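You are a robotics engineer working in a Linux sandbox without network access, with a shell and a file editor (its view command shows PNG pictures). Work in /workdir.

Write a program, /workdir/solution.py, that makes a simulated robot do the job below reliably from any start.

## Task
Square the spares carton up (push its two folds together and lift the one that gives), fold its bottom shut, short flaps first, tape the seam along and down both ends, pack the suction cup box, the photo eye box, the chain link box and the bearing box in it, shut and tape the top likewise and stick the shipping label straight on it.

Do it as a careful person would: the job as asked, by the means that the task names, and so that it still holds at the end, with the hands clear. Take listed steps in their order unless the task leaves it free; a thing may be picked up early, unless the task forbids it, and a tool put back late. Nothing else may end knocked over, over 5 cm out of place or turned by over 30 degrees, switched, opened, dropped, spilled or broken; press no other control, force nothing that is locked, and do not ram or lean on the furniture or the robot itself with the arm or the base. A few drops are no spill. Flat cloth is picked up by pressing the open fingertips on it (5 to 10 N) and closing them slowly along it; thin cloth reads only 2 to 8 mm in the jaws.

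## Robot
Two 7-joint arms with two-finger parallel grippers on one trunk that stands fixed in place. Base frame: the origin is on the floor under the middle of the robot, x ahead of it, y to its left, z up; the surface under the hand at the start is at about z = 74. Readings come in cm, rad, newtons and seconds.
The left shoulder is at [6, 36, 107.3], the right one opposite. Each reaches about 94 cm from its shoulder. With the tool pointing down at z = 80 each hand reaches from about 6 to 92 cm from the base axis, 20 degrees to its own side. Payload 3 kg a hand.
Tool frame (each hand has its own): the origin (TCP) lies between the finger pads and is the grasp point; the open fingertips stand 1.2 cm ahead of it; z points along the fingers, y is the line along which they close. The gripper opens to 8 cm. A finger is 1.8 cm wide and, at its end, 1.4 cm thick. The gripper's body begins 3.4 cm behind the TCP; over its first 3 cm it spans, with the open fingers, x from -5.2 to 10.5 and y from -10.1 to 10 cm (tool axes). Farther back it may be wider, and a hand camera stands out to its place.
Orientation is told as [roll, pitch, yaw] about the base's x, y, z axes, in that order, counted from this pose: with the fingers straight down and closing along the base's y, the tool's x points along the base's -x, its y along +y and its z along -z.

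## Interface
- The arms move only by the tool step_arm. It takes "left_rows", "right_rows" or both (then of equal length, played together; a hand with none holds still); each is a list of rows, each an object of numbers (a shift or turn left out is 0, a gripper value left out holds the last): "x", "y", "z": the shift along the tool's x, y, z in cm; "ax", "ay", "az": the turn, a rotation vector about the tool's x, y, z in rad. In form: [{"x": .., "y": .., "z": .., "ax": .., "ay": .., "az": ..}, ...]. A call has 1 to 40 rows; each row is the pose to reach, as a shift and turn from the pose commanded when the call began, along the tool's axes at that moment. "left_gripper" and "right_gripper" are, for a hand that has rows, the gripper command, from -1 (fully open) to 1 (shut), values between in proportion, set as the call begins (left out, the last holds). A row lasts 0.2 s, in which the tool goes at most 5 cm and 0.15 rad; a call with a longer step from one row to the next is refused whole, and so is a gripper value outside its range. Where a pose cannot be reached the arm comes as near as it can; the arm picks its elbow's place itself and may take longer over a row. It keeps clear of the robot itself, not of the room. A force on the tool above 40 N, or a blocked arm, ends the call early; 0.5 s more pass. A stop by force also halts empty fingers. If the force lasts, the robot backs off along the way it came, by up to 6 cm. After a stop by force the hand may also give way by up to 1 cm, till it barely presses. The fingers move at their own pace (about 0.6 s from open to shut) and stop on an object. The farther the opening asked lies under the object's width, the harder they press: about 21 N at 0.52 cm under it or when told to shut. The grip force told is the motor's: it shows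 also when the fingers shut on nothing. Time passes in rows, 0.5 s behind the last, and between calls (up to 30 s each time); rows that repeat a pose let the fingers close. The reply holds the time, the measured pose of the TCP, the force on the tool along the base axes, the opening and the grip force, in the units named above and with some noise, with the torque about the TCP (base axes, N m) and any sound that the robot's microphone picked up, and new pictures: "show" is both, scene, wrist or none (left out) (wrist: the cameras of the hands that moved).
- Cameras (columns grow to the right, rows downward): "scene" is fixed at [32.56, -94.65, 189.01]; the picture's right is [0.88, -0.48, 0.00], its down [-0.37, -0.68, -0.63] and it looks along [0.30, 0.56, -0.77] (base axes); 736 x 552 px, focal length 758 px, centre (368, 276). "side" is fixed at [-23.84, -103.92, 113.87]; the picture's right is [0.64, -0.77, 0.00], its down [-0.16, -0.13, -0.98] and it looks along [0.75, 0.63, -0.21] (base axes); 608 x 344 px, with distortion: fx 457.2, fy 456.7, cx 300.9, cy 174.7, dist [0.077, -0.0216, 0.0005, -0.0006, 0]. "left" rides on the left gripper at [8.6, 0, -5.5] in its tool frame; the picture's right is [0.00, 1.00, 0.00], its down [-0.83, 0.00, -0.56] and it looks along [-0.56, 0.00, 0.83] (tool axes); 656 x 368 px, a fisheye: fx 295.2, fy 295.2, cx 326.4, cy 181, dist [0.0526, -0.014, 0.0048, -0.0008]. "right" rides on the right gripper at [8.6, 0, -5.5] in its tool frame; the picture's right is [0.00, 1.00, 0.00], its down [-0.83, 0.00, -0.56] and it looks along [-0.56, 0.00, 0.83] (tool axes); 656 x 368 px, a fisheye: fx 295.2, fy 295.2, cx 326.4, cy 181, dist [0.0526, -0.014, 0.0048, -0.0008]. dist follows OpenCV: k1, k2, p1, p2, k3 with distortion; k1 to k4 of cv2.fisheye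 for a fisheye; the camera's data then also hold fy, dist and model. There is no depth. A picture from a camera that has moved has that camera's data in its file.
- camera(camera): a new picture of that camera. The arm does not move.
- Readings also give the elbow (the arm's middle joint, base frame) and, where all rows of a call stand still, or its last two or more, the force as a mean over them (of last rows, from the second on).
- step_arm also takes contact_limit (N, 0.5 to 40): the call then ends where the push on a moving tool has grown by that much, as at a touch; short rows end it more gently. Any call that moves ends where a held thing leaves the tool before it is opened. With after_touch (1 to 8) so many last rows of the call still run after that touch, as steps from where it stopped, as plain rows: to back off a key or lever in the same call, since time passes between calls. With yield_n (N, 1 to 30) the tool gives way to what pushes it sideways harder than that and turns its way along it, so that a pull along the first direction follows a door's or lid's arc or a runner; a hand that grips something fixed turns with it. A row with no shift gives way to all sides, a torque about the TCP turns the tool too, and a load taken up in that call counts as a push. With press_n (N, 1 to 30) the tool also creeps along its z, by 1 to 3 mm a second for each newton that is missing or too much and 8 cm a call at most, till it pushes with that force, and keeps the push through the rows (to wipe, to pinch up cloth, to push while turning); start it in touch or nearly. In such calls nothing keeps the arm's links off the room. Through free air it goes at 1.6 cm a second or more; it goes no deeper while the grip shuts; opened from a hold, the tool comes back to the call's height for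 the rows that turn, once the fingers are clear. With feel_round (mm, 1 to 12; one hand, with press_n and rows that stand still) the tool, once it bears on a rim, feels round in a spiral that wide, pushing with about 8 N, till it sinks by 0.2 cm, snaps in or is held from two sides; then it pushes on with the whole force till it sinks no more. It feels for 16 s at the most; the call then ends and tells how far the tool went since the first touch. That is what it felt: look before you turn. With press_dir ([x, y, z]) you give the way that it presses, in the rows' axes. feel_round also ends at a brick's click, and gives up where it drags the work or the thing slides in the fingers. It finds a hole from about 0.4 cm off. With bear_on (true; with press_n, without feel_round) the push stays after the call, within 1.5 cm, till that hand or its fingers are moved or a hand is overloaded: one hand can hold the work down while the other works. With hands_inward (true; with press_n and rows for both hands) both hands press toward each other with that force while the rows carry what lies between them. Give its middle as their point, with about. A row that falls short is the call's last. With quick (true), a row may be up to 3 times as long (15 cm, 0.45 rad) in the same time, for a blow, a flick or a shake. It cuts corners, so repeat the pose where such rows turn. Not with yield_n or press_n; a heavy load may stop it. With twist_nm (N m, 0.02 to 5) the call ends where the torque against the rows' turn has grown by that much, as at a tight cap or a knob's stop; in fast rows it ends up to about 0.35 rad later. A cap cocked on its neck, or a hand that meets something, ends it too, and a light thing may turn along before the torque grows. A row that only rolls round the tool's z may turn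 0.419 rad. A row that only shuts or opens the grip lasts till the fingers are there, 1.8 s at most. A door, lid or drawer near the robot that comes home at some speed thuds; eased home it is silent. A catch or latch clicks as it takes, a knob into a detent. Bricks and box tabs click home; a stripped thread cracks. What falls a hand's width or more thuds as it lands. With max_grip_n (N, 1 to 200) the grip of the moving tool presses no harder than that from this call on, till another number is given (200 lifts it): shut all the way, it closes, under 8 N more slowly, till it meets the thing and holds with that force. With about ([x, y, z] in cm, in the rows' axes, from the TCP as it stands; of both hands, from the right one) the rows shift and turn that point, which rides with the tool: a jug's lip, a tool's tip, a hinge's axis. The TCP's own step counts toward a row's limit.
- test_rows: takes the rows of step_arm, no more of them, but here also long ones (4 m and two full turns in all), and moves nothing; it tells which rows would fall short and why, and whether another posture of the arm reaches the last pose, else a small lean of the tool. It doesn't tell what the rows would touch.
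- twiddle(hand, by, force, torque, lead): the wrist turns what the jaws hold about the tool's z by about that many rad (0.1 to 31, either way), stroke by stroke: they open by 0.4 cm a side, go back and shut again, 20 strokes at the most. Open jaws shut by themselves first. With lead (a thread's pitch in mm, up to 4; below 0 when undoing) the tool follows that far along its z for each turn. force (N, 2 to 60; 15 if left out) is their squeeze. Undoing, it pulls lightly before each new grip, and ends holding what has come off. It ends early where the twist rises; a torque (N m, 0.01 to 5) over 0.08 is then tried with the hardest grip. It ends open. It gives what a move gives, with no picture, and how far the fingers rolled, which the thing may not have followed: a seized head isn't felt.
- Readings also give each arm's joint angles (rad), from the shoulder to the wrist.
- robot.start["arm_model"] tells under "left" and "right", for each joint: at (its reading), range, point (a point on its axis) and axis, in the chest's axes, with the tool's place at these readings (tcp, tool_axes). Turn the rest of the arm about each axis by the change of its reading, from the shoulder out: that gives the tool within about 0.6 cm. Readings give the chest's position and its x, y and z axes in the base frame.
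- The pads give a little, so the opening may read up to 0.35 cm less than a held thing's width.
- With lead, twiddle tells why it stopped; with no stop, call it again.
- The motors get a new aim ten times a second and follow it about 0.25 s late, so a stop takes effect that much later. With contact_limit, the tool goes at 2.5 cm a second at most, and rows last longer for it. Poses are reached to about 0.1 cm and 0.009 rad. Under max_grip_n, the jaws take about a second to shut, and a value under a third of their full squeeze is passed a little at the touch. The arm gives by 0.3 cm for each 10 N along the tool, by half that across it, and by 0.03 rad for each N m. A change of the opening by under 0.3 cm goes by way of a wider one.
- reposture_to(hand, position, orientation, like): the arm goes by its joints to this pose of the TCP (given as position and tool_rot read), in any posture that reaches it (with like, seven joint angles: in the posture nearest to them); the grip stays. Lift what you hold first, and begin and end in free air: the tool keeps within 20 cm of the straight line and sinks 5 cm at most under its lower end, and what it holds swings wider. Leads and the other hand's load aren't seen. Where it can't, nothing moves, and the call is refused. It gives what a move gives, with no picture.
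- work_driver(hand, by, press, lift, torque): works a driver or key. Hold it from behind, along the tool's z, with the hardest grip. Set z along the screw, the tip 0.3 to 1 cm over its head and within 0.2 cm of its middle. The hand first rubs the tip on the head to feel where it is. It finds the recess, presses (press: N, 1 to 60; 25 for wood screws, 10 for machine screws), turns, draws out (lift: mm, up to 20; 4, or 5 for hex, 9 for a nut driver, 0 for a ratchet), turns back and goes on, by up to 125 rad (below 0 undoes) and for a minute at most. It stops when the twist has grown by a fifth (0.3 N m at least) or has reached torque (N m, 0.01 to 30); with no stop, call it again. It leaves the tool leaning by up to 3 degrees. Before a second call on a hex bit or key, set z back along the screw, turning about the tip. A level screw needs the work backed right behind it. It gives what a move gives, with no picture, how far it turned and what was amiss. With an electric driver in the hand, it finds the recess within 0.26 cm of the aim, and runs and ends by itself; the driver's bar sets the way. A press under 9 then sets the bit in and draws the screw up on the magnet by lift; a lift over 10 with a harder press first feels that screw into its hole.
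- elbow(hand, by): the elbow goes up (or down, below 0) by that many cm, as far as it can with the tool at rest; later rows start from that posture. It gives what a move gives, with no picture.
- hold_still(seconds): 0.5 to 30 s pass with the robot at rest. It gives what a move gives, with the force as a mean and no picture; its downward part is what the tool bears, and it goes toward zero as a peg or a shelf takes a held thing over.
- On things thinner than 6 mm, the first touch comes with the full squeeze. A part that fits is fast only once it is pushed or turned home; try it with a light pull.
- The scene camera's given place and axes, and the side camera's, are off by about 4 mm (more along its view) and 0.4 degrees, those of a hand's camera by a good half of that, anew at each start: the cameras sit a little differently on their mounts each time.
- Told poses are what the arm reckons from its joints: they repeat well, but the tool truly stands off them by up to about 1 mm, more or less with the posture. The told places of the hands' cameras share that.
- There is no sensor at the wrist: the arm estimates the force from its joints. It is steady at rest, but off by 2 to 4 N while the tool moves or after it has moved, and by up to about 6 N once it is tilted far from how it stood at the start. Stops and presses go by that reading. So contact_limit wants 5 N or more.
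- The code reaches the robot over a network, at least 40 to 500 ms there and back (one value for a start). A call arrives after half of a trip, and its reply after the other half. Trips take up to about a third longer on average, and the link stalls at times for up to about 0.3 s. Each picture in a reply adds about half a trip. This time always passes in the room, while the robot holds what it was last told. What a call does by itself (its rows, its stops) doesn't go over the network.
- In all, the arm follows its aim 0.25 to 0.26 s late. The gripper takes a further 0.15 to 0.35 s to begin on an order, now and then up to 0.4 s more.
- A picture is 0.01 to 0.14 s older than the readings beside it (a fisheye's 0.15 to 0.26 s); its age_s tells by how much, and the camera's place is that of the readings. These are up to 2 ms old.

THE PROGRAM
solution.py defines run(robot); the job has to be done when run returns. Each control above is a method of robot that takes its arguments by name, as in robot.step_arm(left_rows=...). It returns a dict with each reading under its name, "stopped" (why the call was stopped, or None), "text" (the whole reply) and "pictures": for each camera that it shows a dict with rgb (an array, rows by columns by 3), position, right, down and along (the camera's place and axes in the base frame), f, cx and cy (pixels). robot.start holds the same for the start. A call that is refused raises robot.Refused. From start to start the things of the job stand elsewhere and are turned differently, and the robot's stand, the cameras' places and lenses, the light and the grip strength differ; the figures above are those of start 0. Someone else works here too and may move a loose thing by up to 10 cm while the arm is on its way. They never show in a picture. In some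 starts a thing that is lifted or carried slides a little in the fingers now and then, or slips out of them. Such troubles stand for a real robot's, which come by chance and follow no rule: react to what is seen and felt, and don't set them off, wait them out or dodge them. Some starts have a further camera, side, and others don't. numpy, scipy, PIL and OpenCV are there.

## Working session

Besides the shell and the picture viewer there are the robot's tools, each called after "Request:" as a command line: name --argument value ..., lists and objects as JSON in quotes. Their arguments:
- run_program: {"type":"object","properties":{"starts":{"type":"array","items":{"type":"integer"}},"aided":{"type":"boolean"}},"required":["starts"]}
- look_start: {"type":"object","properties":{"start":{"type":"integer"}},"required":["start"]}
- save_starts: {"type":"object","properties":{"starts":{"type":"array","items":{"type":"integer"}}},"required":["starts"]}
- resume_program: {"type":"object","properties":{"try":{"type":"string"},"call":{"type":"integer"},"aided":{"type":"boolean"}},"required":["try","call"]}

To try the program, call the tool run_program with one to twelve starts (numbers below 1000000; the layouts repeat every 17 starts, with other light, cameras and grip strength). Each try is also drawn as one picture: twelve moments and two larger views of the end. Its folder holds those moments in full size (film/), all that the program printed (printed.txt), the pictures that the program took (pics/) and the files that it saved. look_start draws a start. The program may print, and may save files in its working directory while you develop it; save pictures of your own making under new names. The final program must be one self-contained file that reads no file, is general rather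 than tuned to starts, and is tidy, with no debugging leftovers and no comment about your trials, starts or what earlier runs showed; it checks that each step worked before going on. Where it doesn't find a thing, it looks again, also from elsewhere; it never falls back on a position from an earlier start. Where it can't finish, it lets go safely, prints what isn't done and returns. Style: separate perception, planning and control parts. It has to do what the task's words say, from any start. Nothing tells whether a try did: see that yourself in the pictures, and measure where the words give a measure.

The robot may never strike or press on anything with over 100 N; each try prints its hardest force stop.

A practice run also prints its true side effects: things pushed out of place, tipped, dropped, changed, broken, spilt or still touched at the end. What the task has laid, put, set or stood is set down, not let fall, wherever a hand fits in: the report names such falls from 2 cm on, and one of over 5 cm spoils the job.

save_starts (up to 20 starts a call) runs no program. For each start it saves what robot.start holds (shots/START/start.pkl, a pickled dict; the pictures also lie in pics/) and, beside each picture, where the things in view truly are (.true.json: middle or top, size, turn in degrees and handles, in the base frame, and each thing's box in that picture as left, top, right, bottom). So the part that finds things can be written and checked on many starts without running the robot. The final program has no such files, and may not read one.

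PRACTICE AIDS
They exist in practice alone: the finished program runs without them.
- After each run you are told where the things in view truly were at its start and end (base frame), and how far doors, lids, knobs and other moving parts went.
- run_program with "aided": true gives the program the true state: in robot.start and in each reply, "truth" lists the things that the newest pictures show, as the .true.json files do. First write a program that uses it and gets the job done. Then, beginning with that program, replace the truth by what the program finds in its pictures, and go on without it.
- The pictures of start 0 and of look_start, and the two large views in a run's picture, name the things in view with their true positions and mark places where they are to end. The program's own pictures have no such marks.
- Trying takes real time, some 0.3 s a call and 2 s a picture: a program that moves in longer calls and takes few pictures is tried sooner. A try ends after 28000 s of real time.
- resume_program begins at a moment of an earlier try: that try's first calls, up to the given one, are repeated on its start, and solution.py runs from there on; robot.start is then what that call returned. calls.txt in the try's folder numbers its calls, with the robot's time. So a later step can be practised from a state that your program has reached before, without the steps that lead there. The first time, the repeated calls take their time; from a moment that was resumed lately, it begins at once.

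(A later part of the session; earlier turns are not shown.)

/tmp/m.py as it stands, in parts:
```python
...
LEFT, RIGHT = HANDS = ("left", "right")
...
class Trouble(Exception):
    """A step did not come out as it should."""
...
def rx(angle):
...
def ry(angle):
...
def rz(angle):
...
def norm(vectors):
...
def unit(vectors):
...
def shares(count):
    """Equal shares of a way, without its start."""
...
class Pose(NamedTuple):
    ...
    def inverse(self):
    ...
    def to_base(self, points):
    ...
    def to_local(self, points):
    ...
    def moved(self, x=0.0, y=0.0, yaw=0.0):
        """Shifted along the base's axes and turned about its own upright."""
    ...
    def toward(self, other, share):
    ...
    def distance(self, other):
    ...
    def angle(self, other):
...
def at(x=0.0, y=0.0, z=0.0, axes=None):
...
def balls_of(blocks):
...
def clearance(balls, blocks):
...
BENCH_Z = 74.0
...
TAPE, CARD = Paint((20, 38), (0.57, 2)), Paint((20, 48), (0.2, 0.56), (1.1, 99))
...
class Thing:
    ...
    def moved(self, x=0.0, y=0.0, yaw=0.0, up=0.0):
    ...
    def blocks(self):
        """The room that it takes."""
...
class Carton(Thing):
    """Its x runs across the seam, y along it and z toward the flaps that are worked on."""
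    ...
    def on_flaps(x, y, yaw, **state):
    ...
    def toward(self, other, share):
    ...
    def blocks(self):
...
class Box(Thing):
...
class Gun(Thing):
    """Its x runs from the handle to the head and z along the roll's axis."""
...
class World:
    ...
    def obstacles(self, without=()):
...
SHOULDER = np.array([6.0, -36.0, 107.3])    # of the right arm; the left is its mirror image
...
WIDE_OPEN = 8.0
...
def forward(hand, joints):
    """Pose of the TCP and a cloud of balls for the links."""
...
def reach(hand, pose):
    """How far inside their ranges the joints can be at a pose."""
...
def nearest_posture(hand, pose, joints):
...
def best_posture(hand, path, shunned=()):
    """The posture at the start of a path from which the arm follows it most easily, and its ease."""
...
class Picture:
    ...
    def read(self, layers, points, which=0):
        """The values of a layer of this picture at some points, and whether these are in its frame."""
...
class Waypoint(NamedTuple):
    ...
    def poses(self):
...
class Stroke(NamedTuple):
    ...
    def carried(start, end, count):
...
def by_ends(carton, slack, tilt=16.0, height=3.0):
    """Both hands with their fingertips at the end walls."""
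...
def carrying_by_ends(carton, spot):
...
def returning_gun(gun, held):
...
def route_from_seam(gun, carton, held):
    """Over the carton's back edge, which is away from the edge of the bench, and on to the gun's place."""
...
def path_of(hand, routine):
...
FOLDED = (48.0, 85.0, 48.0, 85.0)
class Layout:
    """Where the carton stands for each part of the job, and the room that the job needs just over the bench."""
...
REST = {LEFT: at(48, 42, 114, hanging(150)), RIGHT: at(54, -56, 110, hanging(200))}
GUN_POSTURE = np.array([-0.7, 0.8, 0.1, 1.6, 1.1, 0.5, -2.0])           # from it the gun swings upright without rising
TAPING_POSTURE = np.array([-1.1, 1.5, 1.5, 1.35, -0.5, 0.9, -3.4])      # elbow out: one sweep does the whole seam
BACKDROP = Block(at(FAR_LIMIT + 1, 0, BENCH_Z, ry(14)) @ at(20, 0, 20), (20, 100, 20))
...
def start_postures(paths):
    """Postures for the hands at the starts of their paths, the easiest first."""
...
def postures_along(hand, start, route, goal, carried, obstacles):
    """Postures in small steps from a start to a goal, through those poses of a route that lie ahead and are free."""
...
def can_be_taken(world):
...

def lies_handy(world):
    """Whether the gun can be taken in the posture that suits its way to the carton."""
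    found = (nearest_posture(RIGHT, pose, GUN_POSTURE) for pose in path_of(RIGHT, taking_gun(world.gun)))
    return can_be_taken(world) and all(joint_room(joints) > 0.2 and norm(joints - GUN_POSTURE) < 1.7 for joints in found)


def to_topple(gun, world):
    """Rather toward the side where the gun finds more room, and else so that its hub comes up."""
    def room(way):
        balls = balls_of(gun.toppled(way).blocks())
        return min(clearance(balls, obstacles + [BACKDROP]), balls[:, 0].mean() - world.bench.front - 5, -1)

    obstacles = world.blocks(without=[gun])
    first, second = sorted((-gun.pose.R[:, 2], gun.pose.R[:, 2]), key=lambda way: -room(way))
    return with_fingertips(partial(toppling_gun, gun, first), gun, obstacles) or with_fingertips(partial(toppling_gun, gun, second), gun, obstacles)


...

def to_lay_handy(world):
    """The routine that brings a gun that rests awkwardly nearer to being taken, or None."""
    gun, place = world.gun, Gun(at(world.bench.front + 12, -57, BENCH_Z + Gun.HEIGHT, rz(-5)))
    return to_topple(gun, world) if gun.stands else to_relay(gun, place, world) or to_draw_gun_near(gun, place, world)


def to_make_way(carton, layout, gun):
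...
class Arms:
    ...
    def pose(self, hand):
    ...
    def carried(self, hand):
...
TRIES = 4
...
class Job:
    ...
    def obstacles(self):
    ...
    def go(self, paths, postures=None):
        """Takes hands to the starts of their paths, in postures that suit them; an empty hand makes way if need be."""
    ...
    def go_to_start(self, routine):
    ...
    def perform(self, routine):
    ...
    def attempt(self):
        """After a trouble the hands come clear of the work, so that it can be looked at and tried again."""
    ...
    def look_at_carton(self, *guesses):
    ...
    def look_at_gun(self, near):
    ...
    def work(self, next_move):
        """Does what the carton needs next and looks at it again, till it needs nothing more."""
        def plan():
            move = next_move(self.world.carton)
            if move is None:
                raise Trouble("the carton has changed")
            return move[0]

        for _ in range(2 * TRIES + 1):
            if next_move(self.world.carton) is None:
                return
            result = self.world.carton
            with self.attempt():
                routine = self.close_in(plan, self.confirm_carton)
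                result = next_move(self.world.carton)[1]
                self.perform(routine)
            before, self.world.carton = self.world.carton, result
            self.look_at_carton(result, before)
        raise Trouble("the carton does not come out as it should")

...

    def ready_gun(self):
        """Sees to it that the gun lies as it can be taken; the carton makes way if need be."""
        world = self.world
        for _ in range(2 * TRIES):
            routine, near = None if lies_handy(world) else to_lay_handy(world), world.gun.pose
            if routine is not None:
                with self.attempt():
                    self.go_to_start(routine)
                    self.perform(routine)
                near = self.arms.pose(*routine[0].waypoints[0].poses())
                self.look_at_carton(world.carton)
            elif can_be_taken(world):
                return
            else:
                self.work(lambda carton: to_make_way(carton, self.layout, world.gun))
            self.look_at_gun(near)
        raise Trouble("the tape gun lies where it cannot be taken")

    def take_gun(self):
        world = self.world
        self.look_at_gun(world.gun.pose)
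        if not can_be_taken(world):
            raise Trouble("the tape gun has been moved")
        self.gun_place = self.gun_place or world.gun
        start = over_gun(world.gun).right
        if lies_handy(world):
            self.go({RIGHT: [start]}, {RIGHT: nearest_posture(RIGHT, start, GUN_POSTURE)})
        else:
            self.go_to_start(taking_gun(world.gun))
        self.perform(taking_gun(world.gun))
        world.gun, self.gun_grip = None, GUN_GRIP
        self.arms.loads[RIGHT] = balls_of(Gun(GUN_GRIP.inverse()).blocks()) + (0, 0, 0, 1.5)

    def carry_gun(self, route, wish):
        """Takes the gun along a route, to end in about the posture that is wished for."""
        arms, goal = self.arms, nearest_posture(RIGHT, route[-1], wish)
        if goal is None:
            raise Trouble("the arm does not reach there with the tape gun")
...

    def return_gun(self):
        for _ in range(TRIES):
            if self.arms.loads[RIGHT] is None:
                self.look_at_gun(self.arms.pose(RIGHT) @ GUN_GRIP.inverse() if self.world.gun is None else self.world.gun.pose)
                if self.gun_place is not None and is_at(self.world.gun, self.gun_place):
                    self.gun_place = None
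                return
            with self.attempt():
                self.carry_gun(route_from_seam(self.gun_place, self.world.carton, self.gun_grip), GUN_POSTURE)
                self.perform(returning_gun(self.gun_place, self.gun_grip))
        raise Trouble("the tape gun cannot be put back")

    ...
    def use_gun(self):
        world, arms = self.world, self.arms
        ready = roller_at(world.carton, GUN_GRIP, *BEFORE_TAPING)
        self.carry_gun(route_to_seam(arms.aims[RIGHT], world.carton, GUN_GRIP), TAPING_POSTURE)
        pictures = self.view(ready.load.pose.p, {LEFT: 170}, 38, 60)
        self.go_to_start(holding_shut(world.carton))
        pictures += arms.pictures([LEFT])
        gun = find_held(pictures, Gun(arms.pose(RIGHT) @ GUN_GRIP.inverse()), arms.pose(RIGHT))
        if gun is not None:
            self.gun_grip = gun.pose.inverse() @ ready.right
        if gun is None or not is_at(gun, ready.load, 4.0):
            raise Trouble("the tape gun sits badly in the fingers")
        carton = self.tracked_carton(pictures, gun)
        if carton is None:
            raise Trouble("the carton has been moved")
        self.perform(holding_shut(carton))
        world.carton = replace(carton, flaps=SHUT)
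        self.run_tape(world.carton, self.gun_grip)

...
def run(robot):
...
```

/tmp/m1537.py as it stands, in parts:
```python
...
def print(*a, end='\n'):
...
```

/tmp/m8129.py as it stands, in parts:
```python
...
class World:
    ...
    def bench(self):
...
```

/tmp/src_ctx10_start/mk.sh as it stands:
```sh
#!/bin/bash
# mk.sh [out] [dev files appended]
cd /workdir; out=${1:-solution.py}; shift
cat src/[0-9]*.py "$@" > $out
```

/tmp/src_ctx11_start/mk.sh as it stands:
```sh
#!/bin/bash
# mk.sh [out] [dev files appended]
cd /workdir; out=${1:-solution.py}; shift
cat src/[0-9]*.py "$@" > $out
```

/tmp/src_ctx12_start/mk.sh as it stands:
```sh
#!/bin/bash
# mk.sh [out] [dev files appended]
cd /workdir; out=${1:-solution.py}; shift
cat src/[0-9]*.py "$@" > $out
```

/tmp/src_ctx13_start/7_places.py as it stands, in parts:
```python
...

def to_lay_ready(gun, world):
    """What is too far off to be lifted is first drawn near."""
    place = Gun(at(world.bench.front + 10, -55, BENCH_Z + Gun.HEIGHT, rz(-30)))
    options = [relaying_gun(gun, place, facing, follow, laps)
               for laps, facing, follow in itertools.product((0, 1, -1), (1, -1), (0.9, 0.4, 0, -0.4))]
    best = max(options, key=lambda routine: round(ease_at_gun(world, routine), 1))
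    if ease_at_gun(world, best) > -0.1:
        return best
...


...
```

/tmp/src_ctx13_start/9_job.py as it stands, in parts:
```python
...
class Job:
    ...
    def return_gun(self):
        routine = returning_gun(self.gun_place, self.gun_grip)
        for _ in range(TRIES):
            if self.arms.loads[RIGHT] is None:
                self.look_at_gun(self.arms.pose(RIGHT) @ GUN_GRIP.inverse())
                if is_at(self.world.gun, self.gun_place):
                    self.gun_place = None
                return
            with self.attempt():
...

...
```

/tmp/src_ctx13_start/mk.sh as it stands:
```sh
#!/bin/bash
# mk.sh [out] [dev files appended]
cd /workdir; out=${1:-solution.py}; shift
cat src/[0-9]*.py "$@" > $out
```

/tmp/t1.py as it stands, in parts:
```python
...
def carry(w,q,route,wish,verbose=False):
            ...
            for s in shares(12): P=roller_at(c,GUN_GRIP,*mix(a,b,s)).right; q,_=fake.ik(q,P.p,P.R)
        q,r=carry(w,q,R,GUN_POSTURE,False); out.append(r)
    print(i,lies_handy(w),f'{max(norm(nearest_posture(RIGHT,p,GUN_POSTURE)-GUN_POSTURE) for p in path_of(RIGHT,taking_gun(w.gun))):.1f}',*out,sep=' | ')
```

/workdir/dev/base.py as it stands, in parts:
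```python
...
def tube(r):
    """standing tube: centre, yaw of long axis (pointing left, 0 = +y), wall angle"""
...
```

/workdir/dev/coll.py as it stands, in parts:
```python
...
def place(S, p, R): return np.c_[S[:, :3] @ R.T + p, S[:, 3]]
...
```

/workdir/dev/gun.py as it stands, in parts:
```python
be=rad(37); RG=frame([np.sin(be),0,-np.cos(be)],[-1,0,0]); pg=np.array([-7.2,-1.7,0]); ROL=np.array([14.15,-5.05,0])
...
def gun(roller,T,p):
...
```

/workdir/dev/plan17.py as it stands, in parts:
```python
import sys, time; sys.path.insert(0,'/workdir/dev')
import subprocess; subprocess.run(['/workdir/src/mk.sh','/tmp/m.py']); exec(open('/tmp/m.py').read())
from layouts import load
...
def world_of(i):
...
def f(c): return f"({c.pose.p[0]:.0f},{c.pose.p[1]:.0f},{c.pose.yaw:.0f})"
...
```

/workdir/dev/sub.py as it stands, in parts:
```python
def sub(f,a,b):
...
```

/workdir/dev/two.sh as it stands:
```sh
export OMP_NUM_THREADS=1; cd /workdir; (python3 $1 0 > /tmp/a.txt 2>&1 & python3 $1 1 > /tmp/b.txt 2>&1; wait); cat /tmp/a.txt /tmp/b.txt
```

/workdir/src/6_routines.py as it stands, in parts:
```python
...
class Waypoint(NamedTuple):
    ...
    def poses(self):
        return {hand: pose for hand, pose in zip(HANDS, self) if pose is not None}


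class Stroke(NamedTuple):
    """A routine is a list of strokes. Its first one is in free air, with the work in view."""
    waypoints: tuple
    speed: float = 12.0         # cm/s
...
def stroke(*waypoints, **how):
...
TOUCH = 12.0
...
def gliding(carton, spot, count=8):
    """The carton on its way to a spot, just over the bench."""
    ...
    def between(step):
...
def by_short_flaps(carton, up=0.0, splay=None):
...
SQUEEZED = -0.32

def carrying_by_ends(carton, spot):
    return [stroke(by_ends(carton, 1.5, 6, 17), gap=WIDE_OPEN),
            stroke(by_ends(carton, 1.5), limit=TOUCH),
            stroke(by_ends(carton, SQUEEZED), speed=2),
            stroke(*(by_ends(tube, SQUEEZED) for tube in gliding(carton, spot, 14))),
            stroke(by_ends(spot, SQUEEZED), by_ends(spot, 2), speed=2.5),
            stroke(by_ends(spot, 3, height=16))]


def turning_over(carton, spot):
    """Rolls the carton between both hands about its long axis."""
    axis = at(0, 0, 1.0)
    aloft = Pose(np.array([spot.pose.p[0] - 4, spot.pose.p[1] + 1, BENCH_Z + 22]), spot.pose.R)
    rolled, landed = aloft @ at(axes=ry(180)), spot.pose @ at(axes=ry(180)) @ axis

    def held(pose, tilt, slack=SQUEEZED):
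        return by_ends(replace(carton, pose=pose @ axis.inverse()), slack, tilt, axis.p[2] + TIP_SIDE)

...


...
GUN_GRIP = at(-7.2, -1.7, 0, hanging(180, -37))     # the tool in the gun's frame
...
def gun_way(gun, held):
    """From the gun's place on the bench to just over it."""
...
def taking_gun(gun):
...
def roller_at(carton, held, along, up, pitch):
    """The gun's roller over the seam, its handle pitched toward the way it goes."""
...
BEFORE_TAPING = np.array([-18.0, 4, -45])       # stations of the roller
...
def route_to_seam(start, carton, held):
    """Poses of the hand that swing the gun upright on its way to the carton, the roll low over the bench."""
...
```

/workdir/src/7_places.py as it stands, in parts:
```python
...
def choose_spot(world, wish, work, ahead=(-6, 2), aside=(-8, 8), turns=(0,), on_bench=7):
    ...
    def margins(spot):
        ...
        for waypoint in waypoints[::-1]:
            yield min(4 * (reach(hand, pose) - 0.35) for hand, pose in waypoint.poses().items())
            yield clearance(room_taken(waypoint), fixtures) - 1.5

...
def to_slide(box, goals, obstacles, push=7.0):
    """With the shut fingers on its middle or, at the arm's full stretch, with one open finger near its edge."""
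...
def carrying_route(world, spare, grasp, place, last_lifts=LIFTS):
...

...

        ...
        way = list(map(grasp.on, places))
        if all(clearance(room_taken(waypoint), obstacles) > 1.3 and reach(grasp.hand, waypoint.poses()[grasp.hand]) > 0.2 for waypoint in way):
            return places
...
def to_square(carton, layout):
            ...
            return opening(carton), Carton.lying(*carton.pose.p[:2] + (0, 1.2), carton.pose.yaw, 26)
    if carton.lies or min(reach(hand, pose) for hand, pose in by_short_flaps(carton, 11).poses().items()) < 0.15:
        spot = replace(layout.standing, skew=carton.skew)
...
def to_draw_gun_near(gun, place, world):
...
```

```bash
cd /workdir; python3 - <<'EOF'
exec(open('/workdir/dev/sub.py').read())
between('src/6_routines.py','def route_to_seam(','def route_from_seam','''def route_to_seam(start, carton, held):
    """Poses of the hand that take the gun beside the carton and swing it upright, the roll low over the bench."""
    end, roll = roller_at(carton, held, *BEFORE_TAPING).right, held.inverse() @ at(*Gun.ROLL)
    flat, upright = at(80, -59, BENCH_Z + 9.5, rz(22)), at(*(end @ roll).p[:2], BENCH_Z + 12, (end @ roll).R)
    rolls = [first.toward(last, share) for first, last in ((start @ roll, flat), (flat, upright))
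             for share in shares(max(first.distance(last) / 9, first.angle(last) / 22))]
    return [start, *(pose @ roll.inverse() for pose in rolls), end]


''')
EOF
cat >> /tmp/t1.py <<'EOF'
w=world_of(0); w.carton=replace(Carton.on_flaps(66,-16,30),flaps=FOLDED)
for x,y in ((66,-50),(66,-70),(82,-45),(84,-75))[int(sys.argv[1])::2]:
  for h in (-90,-60,-30,-15,0,45,70,100,140,180):
    w.gun=Gun(at(x,y,76.9,rz(h))); s=gun_way(w.gun,GUN_GRIP)[-1].right
    if not can_be_taken(w): continue
    q0=best_posture(RIGHT,path_of(RIGHT,taking_gun(w.gun)))[0]; q=nearest_posture(RIGHT,s,GUN_POSTURE); q1=nearest_posture(RIGHT,s,q0); R=route_to_seam(s,w.carton,GUN_GRIP)
    print(x,y,h,lies_handy(w),f'{norm(q-GUN_POSTURE):.1f}',carry(w,q,R,TAPING_POSTURE)[1],'| best',f'{norm(q1-GUN_POSTURE):.1f}',carry(w,q1,R,TAPING_POSTURE)[1])
EOF
bash dev/two.sh /tmp/t1.py
```

```text
Traceback (most recent call last):
  File "/tmp/t1.py", line 1, in <module>
    exec(open('/workdir/dev/plan17.py').read().split("if __name__")[0])
    ~~~~^^^^^^^^^^^^^^^^^^^^^^^^^^^^^^^^^^^^^^^^^^^^^^^^^^^^^^^^^^^^^^^
  File "<string>", line 2, in <module>
SyntaxError: source code string cannot contain null bytes
1 | True | 0.8 | n10+0 step0.4 room0.13 x78-81 z99 | n15+0 step0.5 room0.13 x60-81 z111
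3 | True | 0.7 | n10+0 step0.4 room0.13 x80-85 z99 | n15+0 step0.5 room0.13 x60-86 z111
5 | True | 0.6 | n11+0 step0.4 room0.13 x80-85 z99 | n16+0 step0.5 room0.13 x60-86 z111
7 | True | 0.6 | n11+0 step0.4 room0.13 x76-81 z99 | n16+0 step0.5 room0.13 x60-81 z111
9 | False | 1.7 | n11+0 step0.4 room0.13 x80-86 z99 | n16+0 step0.5 room0.13 x60-86 z111
11 | True | 1.0 | n10+0 step0.4 room0.13 x80-86 z99 | n15+0 step0.5 room0.13 x60-87 z111
13 | True | 0.7 | n10+0 step0.4 room0.13 x80-81 z99 | n15+0 step0.5 room0.13 x60-81 z111
15 | True | 0.6 | n11+0 step0.4 room0.13 x76-81 z99 | n16+0 step0.5 room0.13 x60-81 z111
66 -70 -90 False 3.7 n15+0 step0.8 room0.13 x68-81 z99 | best 4.0 n15+0 step0.6 room0.13 x68-81 z99
66 -70 -60 False 1.9 n13+0 step0.6 room0.02 x68-81 z99 | best 2.6 n13+0 step0.7 room0.13 x68-81 z99
66 -70 -30 False 1.9 n12+0 step0.5 room0.13 x68-81 z99 | best 2.1 n12+0 step0.4 room0.13 x68-81 z99
66 -70 -15 True 1.4 n11+0 step0.6 room0.13 x69-81 z99 | best 1.4 n11+0 step0.5 room0.13 x69-81 z99
66 -70 0 True 0.9 n11+0 step0.4 room0.13 x68-81 z99 | best 0.9 n11+0 step0.4 room0.13 x68-81 z99
66 -70 45 True 0.6 n11+0 step0.4 room0.13 x68-81 z99 | best 0.6 n11+0 step0.4 room0.13 x68-81 z99
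66 -70 70 True 1.4 n12+0 step0.4 room0.13 x67-81 z99 | best 1.4 n12+0 step0.4 room0.13 x67-81 z99
84 -75 -60 False 2.9 n13+3 step0.6 room0.13 x80-85 z99 | best 4.0 n13+1 step0.7 room0.13 x80-85 z99
84 -75 -30 False 1.3 n12+0 step0.5 room0.13 x80-84 z99 | best 4.1 n12+0 step0.7 room0.13 x80-84 z99
84 -75 -15 True 0.8 n11+0 step0.4 room0.13 x80-84 z99 | best 0.8 n11+0 step0.4 room0.13 x80-84 z99
84 -75 0 True 0.5 n11+0 step0.4 room0.13 x80-84 z99 | best 0.5 n11+0 step0.4 room0.13 x80-84 z99
```

```bash
cd /workdir; python3 - <<'EOF'
exec(open('/workdir/dev/sub.py').read())
sub('dev/plan17.py',"subprocess.run(['/workdir/src/mk.sh','/tmp/m.py']); exec(open('/tmp/m.py').read())","import glob; exec(''.join(open(n).read() for n in sorted(glob.glob('/workdir/src/[0-9]*.py'))))")
P,J='src/7_places.py','src/9_job.py'
between(P,'GUN_POSTURE =','TAPING_POSTURE =','')
between(P,'def lies_handy','def to_topple','')
sub(P,'def to_lay_handy','def to_lay_ready')
between(J,'    def ready_gun(self):','    def return_gun','''    def ready_gun(self):
        """Sees to it that the gun lies as it can be taken; the carton makes way if need be."""
        world = self.world
        for _ in range(2 * TRIES):
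            if can_be_taken(world):
                return
            if routine := to_lay_ready(world):
                with self.attempt():
                    self.go_to_start(routine)
                    self.perform(routine)
                self.look_at_gun(self.arms.pose(*routine[0].waypoints[0].poses()))
                self.look_at_carton(world.carton)
            else:
                self.work(lambda carton: to_make_way(carton, self.layout, world.gun))
                self.look_at_gun(world.gun.pose)
        raise Trouble("the tape gun lies where it cannot be taken")

    def take_gun(self):
        world = self.world
        self.look_at_gun(world.gun.pose)
        if not can_be_taken(world):
            raise Trouble("the tape gun has been moved")
        self.gun_place = self.gun_place or world.gun
        self.go_to_start(taking_gun(world.gun))
        self.perform(taking_gun(world.gun))
        world.gun, self.gun_grip = None, GUN_GRIP
        self.arms.loads[RIGHT] = balls_of(Gun(GUN_GRIP.inverse()).blocks()) + (0, 0, 0, 1.5)

    def carry_gun(self, route, last_posture):
        arms = self.arms
        if last_posture is None:
            raise Trouble("the arm does not reach there with the tape gun")
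        for joints in postures_along(RIGHT, arms.joints(RIGHT), route, last_posture, arms.carried(RIGHT), self.obstacles()):
            self.go({RIGHT: [forward(RIGHT, joints)[0]]}, {RIGHT: joints})
        self.go({RIGHT: route[-1:]}, {RIGHT: last_posture})

''')
sub(J,'''            with self.attempt():
                self.carry_gun(route_from_seam(self.gun_place, self.world.carton, self.gun_grip), GUN_POSTURE)
                self.perform(returning_gun(self.gun_place, self.gun_grip))
''','''            routine = returning_gun(self.gun_place, self.gun_grip)
            route = route_from_seam(self.gun_place, self.world.carton, self.gun_grip)
            with self.attempt():
                self.carry_gun(route, best_posture(RIGHT, path_of(RIGHT, routine))[0])
                self.perform(routine)
''')
sub(J,'GUN_GRIP), TAPING_POSTURE)','GUN_GRIP), nearest_posture(RIGHT, ready.right, TAPING_POSTURE))')
s=open('/tmp/t1.py').read()
s=s.replace("q=nearest_posture(RIGHT,s,GUN_POSTURE)\n","q=nearest_posture(RIGHT,s,best_posture(RIGHT,path_of(RIGHT,taking_gun(w.gun)))[0])\n").replace("carry(w,q,R,GUN_POSTURE,","carry(w,q,R,best_posture(RIGHT,path_of(RIGHT,returning_gun(w.gun,GUN_GRIP)))[0],")
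a=s.index("    print(i,lies_handy"); b=s.index("w=world_of(0)"); s=s[:a]+"    print(i,*out,sep=' | ')\n"+s[b:]
s=s.replace(" q=nearest_posture(RIGHT,s,GUN_POSTURE);",""); a=s.index("    print(x,y,h"); s=s[:a]+"    print(x,y,h,carry(w,q1,R,TAPING_POSTURE)[1])\n"
s=s.replace("((66,-50),(66,-70),(82,-45),(84,-75))","((66,-50),(82,-45))")
open('/tmp/t1.py','w').write(s)
EOF
bash dev/two.sh /tmp/t1.py
```

```text
0 | n10+0 step0.4 room0.13 x80-81 z99 | n15+0 step0.5 room0.13 x60-81 z111
2 | n10+0 step0.4 room0.13 x78-81 z99 | n15+0 step0.5 room0.13 x60-81 z111
4 | n10+0 step0.4 room0.13 x80-81 z99 | n15+0 step0.5 room0.13 x60-81 z111
6 | n11+0 step0.4 room0.13 x75-81 z99 | n16+0 step0.5 room0.13 x60-81 z111
8 | n11+0 step0.4 room0.13 x76-81 z99 | n16+0 step0.5 room0.13 x60-81 z111
10 | n10+0 step0.4 room0.13 x79-81 z99 | n15+0 step0.5 room0.13 x60-81 z111
12 | n10+0 step0.4 room0.13 x80-85 z99 | n15+0 step0.5 room0.13 x60-86 z111
14 | n10+0 step0.4 room0.14 x80-83 z99 | n15+0 step0.5 room0.14 x59-84 z111
16 | n10+0 step0.4 room0.13 x80-83 z99 | n15+0 step0.5 room0.13 x60-84 z111
66 -50 -60 n13+2 step0.9 room0.09 x68-81 z99
66 -50 -30 n12+0 step0.9 room0.13 x68-81 z99
66 -50 -15 n11+0 step1.1 room0.13 x69-81 z99
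66 -50 0 n11+0 step0.5 room0.13 x69-81 z99
66 -50 45 n11+0 step0.4 room0.13 x68-81 z99
66 -50 70 n12+0 step0.4 room0.13 x67-81 z99
66 -50 100 n13+0 step0.4 room0.13 x66-81 z99
1 | n10+0 step0.4 room0.13 x78-81 z99 | n15+0 step0.5 room0.13 x60-81 z111
3 | n10+0 step0.4 room0.13 x80-85 z99 | n15+0 step0.5 room0.13 x60-86 z111
5 | n11+0 step0.4 room0.13 x80-85 z99 | n16+0 step0.5 room0.13 x60-86 z111
7 | n11+0 step0.4 room0.13 x76-81 z99 | n16+0 step0.5 room0.13 x60-81 z111
9 | n11+0 step0.4 room0.13 x80-86 z99 | n16+0 step0.5 room0.13 x60-86 z111
11 | n10+0 step0.4 room0.13 x80-86 z99 | n15+0 step0.5 room0.13 x60-87 z111
13 | n10+0 step0.4 room0.13 x80-81 z99 | n15+0 step0.5 room0.13 x60-81 z111
15 | n11+0 step0.4 room0.13 x76-81 z99 | n16+0 step0.5 room0.13 x60-81 z111
82 -45 -30 n12+1 step0.8 room0.13 x80-83 z99
82 -45 -15 n11+2 step0.5 room0.13 x78-83 z99
82 -45 0 n11+2 step0.4 room0.13 x80-82 z99
82 -45 45 n11+0 step0.4 room0.13 x80-82 z99
82 -45 70 n12+0 step0.4 room0.13 x80-82 z99
```

```bash
cd /workdir; cat > /tmp/t2.py <<'EOF'
exec(open('/workdir/dev/plan17.py').read().split("if __name__")[0])
rng=np.random.default_rng(int(sys.argv[1])); w=world_of(2*int(sys.argv[1])+3); L=Layout(w); w.boxes={}
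C=replace(L.taping,flaps=FOLDED); w.carton=C
w.gun=Gun(at(w.bench.front + 12, -57, BENCH_Z + Gun.HEIGHT, rz(-5))); print('place',can_be_taken(w)); n=0; t0=time.time()
while time.time()-t0<420:
    x,y,h,a=rng.uniform(60,97),rng.uniform(-80,-25) if rng.random()<.75 else rng.uniform(-25,15),rng.uniform(-180,180),rng.integers(2)
    w.carton=C; g=w.gun=Gun(at(x,y,76.9,rz(h)@rx(180*a))@at(*-Gun.ROLL))
    if clearance(balls_of(g.blocks()),w.blocks(without=[g]))<0 or np.abs(C.pose.to_local(g.pose.p)[:2]).max()<9: continue
    s=''
    for k in range(4):
        if can_be_taken(w): s+='T'; break
        r=to_lay_ready(w)
        if r is None:
            m=to_make_way(w.carton,L,w.gun)
            if m is None: s+='NONE'; break
            s+='c'; w.carton=m[1]
        elif len(r)==9: s+='R'; break
        else:
            (_,p),(_,q)=[next(iter(r[k].waypoints[0].poses().items())) for k in (2,3)]; w.gun=w.gun.moved(*(q.p-p.p)[:2]); s+='s'
    print(f'({x:.0f},{y:.0f},{h:.0f},{a}){s}' if s not in 'TR' else s,end=' ',flush=True)
print()
EOF
bash dev/two.sh /tmp/t2.py
```

```text
place True
(84,-78,-174,0)ssR R (95,-25,129,1)ssR T (71,-78,-135,0)sR (84,-59,179,1)ssR (96,-44,68,1)sR R (78,12,-51,1)scsR R (93,-46,-150,0)ssR (89,-32,-159,1)ssR R R (81,-43,-108,1)ssR (74,-45,154,1)sR (78,-37,-31,0)cT (94,-24,131,0)cssR (95,-27,140,1)ssR (90,-67,109,0)ssR (70,-56,155,1)sR R (96,-66,-93,0)sT (93,-73,-76,1)sR (80,-33,-128,0)sssR (91,-60,-152,0)ssR (84,-41,160,1)sR T (97,-70,137,0)cNONE (92,-72,61,0)ssT T (96,-80,98,0)cNONE (96,-62,-112,0)ssT R (63,-39,-116,1)cNONE T (92,-30,96,1)sR (65,-76,133,1)sR (83,-71,63,0)sT (86,-52,104,0)sR R (97,-27,108,0)cssR R R (80,-58,-180,0)sR (88,-19,73,0)csR (96,-39,149,0)ssR (92,-64,96,0)ssR (81,-58,-153,0)sR (76,-48,-136,0)sR (95,-35,143,1)ssR R (80,15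,-54,1)scsR R (81,-31,-149,1)ssR (86,-70,63,0)sT (68,-79,77,1)sR (87,-46,-153,1)ssR (66,-42,-131,0)cT (90,-54,-88,0)ssT R R R (79,-78,-110,0)sT (66,8,-39,1)ssR R (95,-80,-64,0)cNONE (97,-34,-118,1)sssR (95,-26,27,1)sR (96,6,140,0)cNONE (73,-68,100,1)sR T R (86,-40,7,1)cR T (78,-66,-124,1)sR (92,-23,-109,0)cNONE (89,-69,-138,1)ssR R R R T T (63,13,-86,1)scR (60,-70,170,1)sR (96,-52,120,1)ssR R T (72,-53,180,1)sR (76,-69,101,0)sR T R (93,-58,-70,1)sR (84,-33,-83,0)sscR (85,-45,142,1)sR T T (94,-59,40,1)sR (84,-48,85,1)sR (89,-73,-150,1)ssR (94,-31,-15,0)cT (88,-41,-66,0)sR R (84,-48,-138,1)ssR R R R R (86,-30,91,0)sT (87,-54,-100,0)ssT (88,-66,110,1)ssR (92,-37,-113,0)sssT R (66,11,-153,1)csss R T T R R R R (92,-65,92,0)ssR (96,-34,-175,0)sssR (87,-53,-108,1)ssR R R (88,-20,6,0)cNONE (96,-26,-30,1)ssss R (77,-40,124,1)sR (66,12,-76,0)sscs (90,-30,99,1)sssc R (82,-46,-175,0)sR (66,-79,155,0)sR (69,-59,159,1)sR (63,-41,-46,1)cR (83,-42,93,0)sT T R (72,-32,-22,0)cT (93,-57,-89,0)ssT (84,-73,-135,1)sR (94,-35,142,0)ssR (61,-37,-174,0)cR (81,-38,-7,0)cT (71,-77,111,1)sR T R R R (93,-34,2,1)cR T R (95,-29,-59,0)sssR R T (82,-61,-180,1)ssR (82,-67,109,0)ssR (91,-35,-80,0)ssR (80,-44,-175,1)sR T (88,-74,128,1)ssR T R (78,-60,-163,0)sR (79,-51,115,1)sR (81,-45,-118,0)ssR (95,-60,148,1)ssR 
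place True
(79,-19,162,0)cNONE T R R (92,-66,122,1)ssR (79,-39,-127,1)ssR (85,-17,109,1)cNONE R (77,-80,52,1)ssR (93,-48,-171,0)ssR R (86,-58,-178,1)ssR (76,-45,-43,0)cT (87,-56,132,0)ssR (90,-50,-109,1)ssR (97,-66,-154,1)ssR T T R R (88,-30,68,0)sT R (91,-40,-112,1)sssR R (95,-26,93,0)ssT R (88,-68,146,0)ssR R R R (95,-52,-128,0)ssR (87,-73,-163,0)ssR (67,-55,165,0)sR R R (87,-47,-168,0)ssR T T (93,-79,117,1)cNONE T (65,-61,135,0)sR R (61,6,150,1)sscR (85,-71,-171,0)ssR (96,-28,-54,0)ssss (88,-71,-80,0)sT R (96,-34,-160,1)ssR T (95,-48,-156,0)ssR (74,-45,-163,0)sR T (90,-18,46,0)cR T (94,-63,-117,0)ssT (74,-53,-167,0)sR (91,-34,113,0)ssR R (83,-43,-107,0)ssT (80,-73,168,0)ssR (86,-11,160,1)cNONE (96,-54,-41,1)sR T (90,-65,-77,0)sT (96,-65,76,1)ssR T (96,-46,-166,0)ssR R (86,-52,-86,1)ssR T R (81,-73,78,0)sR (76,9,-100,1)csss T (70,-27,95,1)cR (86,-36,-82,0)sssR R (70,-64,101,0)sR R (93,-49,100,0)ssR (94,-20,105,1)cssR (76,-71,90,1)sR R T (72,-50,140,1)sR (75,-54,134,1)sR T (78,-42,-61,1)cR R (96,-23,118,1)cssR (63,5,-116,0)csss R (66,-76,-155,0)sR T R (87,-37,-51,1)scR (74,12,47,1)cR (96,-34,142,0)ssR (97,-53,-115,0)ssT (90,-42,-101,0)ssT (74,-78,97,0)ssR (95,-71,-55,0)sT (84,-49,146,0)ssR R (76,-68,94,1)sR R T (90,-53,-145,1)ssR R T (64,-36,-96,0)cNONE (91,-69,47,1)sR (95,-35,99,1)sR T T (76,-44,161,0)sR (71,-38,74,1)cR (92,-33,-24,0)cR (73,13,-150,0)csss (72,-78,-167,0)sR (92,-62,106,0)ssR T (88,-72,90,1)ssR (86,-35,108,0)sR R (80,-48,-154,1)sR (88,-47,115,1)sR (67,14,76,1)cR R (66,12,-127,0)csss (92,-61,-111,0)sT R (89,-28,63,0)sT (78,-31,1,0)cT (91,-27,-177,0)ssR (71,-40,-57,0)cT T T T R (79,-64,87,0)sR (66,-44,-84,1)cR R R (77,-61,154,0)sR (71,-38,-94,1)cNONE T (80,-74,-135,1)sR R T R (89,-68,117,0)ssR R (97,-48,176,1)ssR (83,-35,-131,0)ssR (91,-47,-145,0)ssR R R (80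,-47,-89,0)cT (94,-56,-157,0)ssR T (81,-24,132,0)csR (96,-27,74,0)sR (77,-42,-96,1)ssR (86,-43,159,0)ssR (75,-77,44,0)sT (73,-11,-93,0)cssR T (81,-26,-41,0)cNONE (93,-30,-52,1)ssss (74,13,117,0)sscT T (90,-46,-87,1)ssR T R (84,-54,-113,1)ssR (90,-67,89,1)sR R T (95,-41,180,1)ssR (82,-71,71,0)sT (91,-48,105,0)sR R (70,12,-124,1)csss T (89,-68,105,0)ssR (93,-72,92,0)ssR 
```

```bash
cd /workdir; python3 - <<'EOF'
exec(open('/workdir/dev/sub.py').read())
between('src/7_places.py','def to_draw_gun_near','def to_lay_ready','''def to_draw_gun_near(gun, place, world):
    butt, roll = gun.pose.to_base(Gun.BUTT), Box(at(*gun.pose.to_base(Gun.ROLL)), (9.0, 9.0, 2 * Gun.HEIGHT), TAPE)
    too_far = norm((butt - SHOULDER)[:2]) - 68
    x, y, _ = np.clip(too_far, 5, 16) * unit(place.pose.p - butt)
    nearer = roll.moved(max(x, world.bench.front + 6 - roll.pose.p[0]), y)
    return to_slide(roll, [nearer], world.blocks(without=[gun]), 15.0) if too_far > 0 else None


''')
EOF
for d in runs/05[2-7]*; do grep -h -E "track_carton None|moved|does not stay" $d/lines.txt 2>/dev/null | cut -c1-70 | sed "s|^|${d#runs/} |"; done | head -40
```

```text
052_start34   [254] REFUSED reposture_to left it found no way there; nothing moved
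052_start34   [256] REFUSED reposture_to left it found no way there; nothing moved
052_start34   [258] REFUSED reposture_to left it found no way there; nothing moved
052_start35   [176] REFUSED reposture_to left it found no way there; nothing moved
052_start35   [178] REFUSED reposture_to left it found no way there; nothing moved
052_start35   [180] REFUSED reposture_to left it found no way there; nothing moved
052_start35   [241] REFUSED reposture_to right it found no way there; nothing move
052_start35   [243] REFUSED reposture_to right it found no way there; nothing move
052_start35   [245] REFUSED reposture_to right it found no way there; nothing move
052_start35   [245] REFUSED reposture_to right it found no way there; nothing move
052_start35   [247] REFUSED reposture_to right it found no way there; nothing move
052_start35   [249] REFUSED reposture_to right it found no way there; nothing move
052_start35   [253] REFUSED reposture_to right it found no way there; nothing move
052_start35   [255] REFUSED reposture_to right it found no way there; nothing move
052_start35   [257] REFUSED reposture_to right it found no way there; nothing move
052_start35   [284] REFUSED reposture_to right it found no way there; nothing move
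052_start35   [284] REFUSED reposture_to right it found no way there; nothing move
052_start35   [289] REFUSED reposture_to right it found no way there; nothing move
052_start35   [289] REFUSED reposture_to right it found no way there; nothing move
052_start35   [291] REFUSED reposture_to right it found no way there; nothing move
052_start35   [294] REFUSED reposture_to right it found no way there; nothing move
052_start35   [299] REFUSED reposture_to right it found no way there; nothing move
052_start35   [301] REFUSED reposture_to right it found no way there; nothing move
052_start35   [303] REFUSED reposture_to right it found no way there; nothing move
052_start37   [278] REFUSED reposture_to left it found no way there; nothing moved
052_start37   [281] REFUSED reposture_to left it found no way there; nothing moved
052_start37   [282] REFUSED reposture_to left it found no way there; nothing moved
052_start37   [1164] REFUSED reposture_to right it found no way there; nothing mov
052_start37   [1166] REFUSED reposture_to right it found no way there; nothing mov
052_start37   [1168] REFUSED reposture_to right it found no way there; nothing mov
052_start37   [1168] REFUSED reposture_to right it found no way there; nothing mov
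052_start37   [1169] REFUSED reposture_to right it found no way there; nothing mov
052_start37   [1171] REFUSED reposture_to right it found no way there; nothing mov
052_start37   [1179] REFUSED reposture_to left it found no way there; nothing move
052_start37   [1181] REFUSED reposture_to left it found no way there; nothing move
052_start37   [1182] REFUSED reposture_to left it found no way there; nothing move
052_start37   [1194] REFUSED reposture_to right it found no way there; nothing mov
052_start37   [1196] REFUSED reposture_to right it found no way there; nothing mov
052_start37   [1197] REFUSED reposture_to right it found no way there; nothing mov
052_start38   [220] REFUSED reposture_to left it found no way there; nothing moved
```

```bash
cd /workdir; for d in runs/05[2-7]*; do grep -h -E "track_carton None|has been moved|does not stay" $d/lines.txt 2>/dev/null | cut -c1-58 | sed -e 's/TROUBLE//' -e 's/ has been.*//' | tr '\n' ' ' | sed "s|^|${d#runs/} |"; done | tr -s ' '
```

```text
056_start37 [907] track_carton None [907] s4 the carton 056_start41 [250] s1 the bearing box 057_start42 [1334] s7 the photo eye box 
```

```bash
cd /workdir; cat > /tmp/t3.py <<'EOF'
exec(open('/workdir/dev/plan17.py').read().split("if __name__")[0])
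k=int(sys.argv[1]); C=replace((Carton.on_flaps,Carton.on_bottom)[k](66,-16,30),flaps=FOLDED)
for x in (60,66,72,76):
  print(k,x,end=': ')
  for y in (-24,-16,-8):
    for h in (5,30,55):
        c=C.moved(x-66,y+16,h-30); r=carrying_by_ends(c,C); P={a:path_of(a,r) for a in HANDS}
        ok=next(start_postures(P),None) is not None
        print('ok' if ok and min(best_posture(a,P[a])[1] for a in HANDS)>0 else 'XY'[ok]+'/'.join(f'{reach(a,P[a][0]):.1f},{reach(a,P[a][1]):.1f}' for a in HANDS),end=' ')
    print('|',end=' ')
  print()
EOF
bash dev/two.sh /tmp/t3.py
```

```text
0 60: ok ok ok | ok ok ok | ok ok ok | 
0 66: ok ok ok | ok ok ok | ok ok ok | 
0 72: ok ok X0.8,1.0/-1.0,-1.0 | ok ok X1.1,1.1/-1.0,-1.0 | ok ok X1.3,1.1/-1.0,-1.0 | 
0 76: X-1.0,0.4/0.9,1.0 ok X0.5,0.9/-1.0,-1.0 | ok ok X0.9,1.1/-1.0,-1.0 | ok X1.0,1.2/-1.0,-1.0 X1.2,1.1/-1.0,-1.0 | 
1 60: ok ok ok | ok ok ok | ok ok ok | 
1 66: ok ok ok | ok ok ok | ok ok ok | 
1 72: ok ok X0.9,0.9/0.3,-1.0 | ok ok X1.2,1.0/-1.0,-1.0 | ok ok X1.2,1.0/-1.0,-1.0 | 
1 76: X-1.0,0.4/1.0,0.9 ok X0.6,0.8/-1.0,-1.0 | ok ok X1.0,1.0/-1.0,-1.0 | ok X1.1,1.0/0.3,-1.0 X1.2,1.0/-1.0,-1.0 | 
```

```bash
cd /workdir; cat > /tmp/t3.py <<'EOF'
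exec(open('/workdir/dev/plan17.py').read().split("if __name__")[0])
k=int(sys.argv[1]); C=replace((Carton.on_flaps,Carton.on_bottom)[k](66,-16,30),flaps=FOLDED)
for x,y,h in ((72,-24,55),(72,-12,52),(72,-8,55),(76,-24,5),(76,-16,55),(76,-8,30),(76,-8,55)):
    c=C.moved(x-66,y+16,h-30); print(k,x,y,h,end=': ')
    for lean,tilt in ((25,16),(-25,16),(25,4),(0,0),(25,-10),(0,-15)):
        w=by_ends(replace(c,pose=c.pose@at(0,0,-abs(lean)/25,ry(-lean))),1.5,tilt); print(f'{min(reach(a,p) for a,p in w.poses().items()):.1f}',end=' ')
    print()
EOF
bash dev/two.sh /tmp/t3.py
```

```text
0 72 -24 55: 0.7 -1.0 0.7 0.6 -1.0 -1.0 
0 72 -12 52: 0.8 -1.0 0.9 0.5 1.0 0.8 
0 72 -8 55: 0.7 -1.0 0.9 0.3 1.0 0.7 
0 76 -24 5: 0.9 -1.0 0.8 -1.0 0.6 -1.0 
0 76 -16 55: 0.2 -1.0 0.7 -1.0 0.5 0.3 
0 76 -8 30: 0.9 -1.0 1.0 0.5 1.0 0.6 
0 76 -8 55: -1.0 -1.0 0.6 -1.0 0.8 0.2 
1 72 -24 55: 0.6 -1.0 0.7 0.6 -1.0 -1.0 
1 72 -12 52: 0.7 -1.0 0.8 0.5 0.9 0.8 
1 72 -8 55: 0.6 -1.0 0.8 0.3 0.8 0.7 
1 76 -24 5: 0.7 -1.0 0.7 -1.0 0.5 -1.0 
1 76 -16 55: -1.0 -1.0 0.6 -1.0 0.5 0.4 
1 76 -8 30: 0.8 -1.0 0.9 0.5 0.8 0.6 
1 76 -8 55: -1.0 -1.0 0.6 -1.0 0.7 0.2 
```

```bash
cd /workdir; python3 - <<'EOF'
exec(open('/workdir/dev/sub.py').read())
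between('src/6_routines.py','def carrying_by_ends(','def turning_over','''def carrying_by_ends(carton, spot):
    """At a carton that stands far off, the hands lean toward the robot."""
    def held(tube, slack, tilt=16.0, height=3.0):
        if far_off:
            return by_ends(replace(tube, pose=tube.pose @ at(z=-1, axes=ry(-25))), slack, tilt / 2, height)._replace(load=tube)
        return by_ends(tube, slack, tilt, height)

    far_off = by_ends(carton, 1.5).reach() < 0.25
    return [stroke(held(carton, 1.5, 6, 17), gap=WIDE_OPEN),
            stroke(held(carton, 1.5), limit=TOUCH),
            stroke(held(carton, SQUEEZED), speed=2),
            stroke(*(held(tube, SQUEEZED) for tube in gliding(carton, spot, 14))),
            stroke(held(spot, SQUEEZED), held(spot, 2), speed=2.5),
            stroke(held(spot, 3, height=16))]


''')
sub('src/6_routines.py','''if pose is not None}

''','''if pose is not None}

    def reach(self):
        return min(reach(hand, pose) for hand, pose in self.poses().items())

''')
P='src/7_places.py'
sub(P,'yield min(4 * (reach(hand, pose) - 0.35) for hand, pose in waypoint.poses().items())','yield 4 * (waypoint.reach() - 0.35)')
sub(P,'min(reach(hand, pose) for hand, pose in by_short_flaps(carton, 11).poses().items()) < 0.15','by_short_flaps(carton, 11).reach() < 0.15')
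sub(P,'reach(grasp.hand, waypoint.poses()[grasp.hand]) > 0.2 for waypoint in way','waypoint.reach() > 0.2 for waypoint in way')
EOF
cat > /tmp/t3.py <<'EOF'
exec(open('/workdir/dev/plan17.py').read().split("if __name__")[0])
k=int(sys.argv[1]); C=replace((Carton.on_flaps,Carton.on_bottom)[k](66,-16,30),flaps=FOLDED)
for x in (72,76):
  print(k,x,end=': ')
  for y in (-24,-16,-8):
    for h in (5,30,55):
        c=C.moved(x-66,y+16,h-30); r=carrying_by_ends(c,C); P={a:path_of(a,r) for a in HANDS}
        print('ok' if next(start_postures(P),None) is not None and min(best_posture(a,P[a])[1] for a in HANDS)>0 else 'X',end=' ')
  print()
for i in range(k,17,2):
    L=Layout(world_of(i)); print(i,*[f(c)+f'{by_ends(c,1.5).reach():.1f}' for c in (L.folding,L.taping,L.packing,L.labelling)])
EOF
bash dev/two.sh /tmp/t3.py
```

```text
0 72: ok ok ok ok ok ok ok ok ok 
0 76: X ok X ok ok ok ok ok ok 
0 (65,-14,58)0.7 (66,-16,30)1.1 (65,-7,57)0.6 (60,-27,10)1.0
2 (65,-14,58)0.7 (66,-16,30)1.1 (65,-7,57)0.6 (60,-27,10)1.0
4 (65,-14,58)0.7 (66,-16,30)1.1 (65,-7,57)0.6 (63,-35,10)0.8
6 (65,-14,58)0.7 (66,-16,30)1.1 (65,-7,57)0.6 (63,-35,10)0.8
8 (65,-14,58)0.7 (66,-16,30)1.1 (65,-7,57)0.6 (63,-35,10)0.8
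10 (65,-14,58)0.7 (66,-16,30)1.1 (65,-7,57)0.6 (63,-35,10)0.8
12 (65,-14,58)0.7 (66,-16,30)1.1 (65,-7,57)0.6 (63,-35,10)0.8
14 (64,-16,58)0.8 (65,-16,30)1.1 (62,-13,47)0.9 (63,-35,10)0.8
16 (65,-14,58)0.7 (66,-16,30)1.1 (65,-7,57)0.6 (63,-35,10)0.8
1 72: ok ok ok ok ok ok ok ok ok 
1 76: X ok X ok ok ok ok ok ok 
1 (65,-14,58)0.7 (66,-16,30)1.1 (65,-7,57)0.6 (63,-35,10)0.8
3 (65,-14,58)0.7 (66,-16,30)1.1 (62,-7,57)0.8 (63,-35,10)0.8
5 (65,-14,58)0.7 (66,-16,30)1.1 (65,-7,57)0.6 (63,-35,10)0.8
7 (65,-14,58)0.7 (66,-16,30)1.1 (65,-7,57)0.6 (63,-35,10)0.8
9 (65,-14,58)0.7 (66,-16,30)1.1 (65,-7,57)0.6 (63,-35,10)0.8
11 (65,-14,58)0.7 (66,-16,30)1.1 (65,-7,57)0.6 (63,-35,10)0.8
13 (65,-14,58)0.7 (66,-16,30)1.1 (65,-7,57)0.6 (63,-35,10)0.8
15 (65,-14,58)0.7 (66,-16,30)1.1 (65,-7,57)0.6 (63,-35,10)0.8
```

```bash
cd /workdir; export OMP_NUM_THREADS=1; (python3 dev/dry.py 9 0 > /tmp/d0.txt 2>&1 &) ; python3 dev/dry.py 14 11 > /tmp/d1.txt 2>&1; sleep 20; cat /tmp/d0.txt /tmp/d1.txt | cut -c1-200 | tail -40; cat dev/mkx.py
```

```text
== start 9
    !! roll:2598 m0.06(rq7) err0.0 dq0.02 apart31.3 links12.6
    !! feel:54 m0.06(rq7) err0.0 dq0.01 apart29.4 links12.6
    !! roll:2598 m0.08(rq7) err0.0 dq0.01 apart29.4 links12.6
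    !! roll:2598 m0.12(rq7) err0.0 dq0.14 apart9.4 links12.6
DONE clock 1252 calls 768 pics 102 real 59 cpu 59 MB 107
== start 0
    !! roll:2598 m0.06(rq7) err0.0 dq0.02 apart31.3 links12.6
    !! feel:54 m0.06(rq7) err0.0 dq0.01 apart29.4 links12.6
    !! roll:2598 m0.08(rq7) err0.0 dq0.01 apart29.4 links12.6
    !! roll:2598 m0.12(rq7) err0.0 dq0.14 apart9.4 links12.6
DONE clock 1302 calls 810 pics 106 real 70 cpu 128 MB 107
== start 14
    !! roll:2598 m0.07(rq7) err0.0 dq0.03 apart31.3 links12.6
    !! feel:54 m0.07(rq7) err0.0 dq0.01 apart29.4 links12.6
    !! roll:2598 m0.09(rq7) err0.0 dq0.01 apart29.4 links12.6
    !! roll:2598 m0.13(rq7) err0.0 dq0.15 apart9.4 links12.6
DONE clock 1276 calls 788 pics 104 real 79 cpu 78 MB 107
== start 11
    !! roll:2598 m0.06(rq7) err0.0 dq0.02 apart31.3 links12.6
    !! feel:54 m0.06(rq7) err0.0 dq0.01 apart29.4 links12.6
    !! roll:2598 m0.08(rq7) err0.0 dq0.01 apart29.4 links12.6
    !! roll:2598 m0.12(rq7) err0.0 dq0.14 apart9.4 links12.6
DONE clock 1302 calls 814 pics 108 real 71 cpu 149 MB 107
"""mkx.py [--aid] [--run R --step N] [--stop M] [files]: builds a dev solution.py; prints the call to resume from"""
import sys, argparse, pickle, glob, subprocess
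p=argparse.ArgumentParser(); p.add_argument('--aid',action='store_true'); p.add_argument('--run'); p.add_argument('--step',type=int); p.add_argument('--stop',type=int,default=99); p.add_argument('files',nargs='*'); a=p.parse_args()
tail=f'\nSTOP = {a.stop}\n'
if a.run:
    d=glob.glob(f'/workdir/runs/{a.run}*')[0]; clock,state=pickle.load(open(d+'/marks.pkl','rb'))[a.step]; tail+=f'RESUME = "{state}"\n'
    print(d.split('/')[-1],[l.strip() for l in open(d+'/calls.txt') if l[0].isdigit() and abs(float(l.split()[1])-clock)<.8])
open('/tmp/tail.py','w').write(tail)
subprocess.run(['/workdir/src/mk.sh','solution.py','dev/truth.py']+['dev/aid.py']*a.aid+['dev/log.py','/tmp/tail.py']+a.files)
```

```bash
cd /workdir; python3 dev/mkx.py; python3 -c "import ast;ast.parse(open('solution.py').read())"; wc -l solution.py
```

```text
2855 solution.py
```

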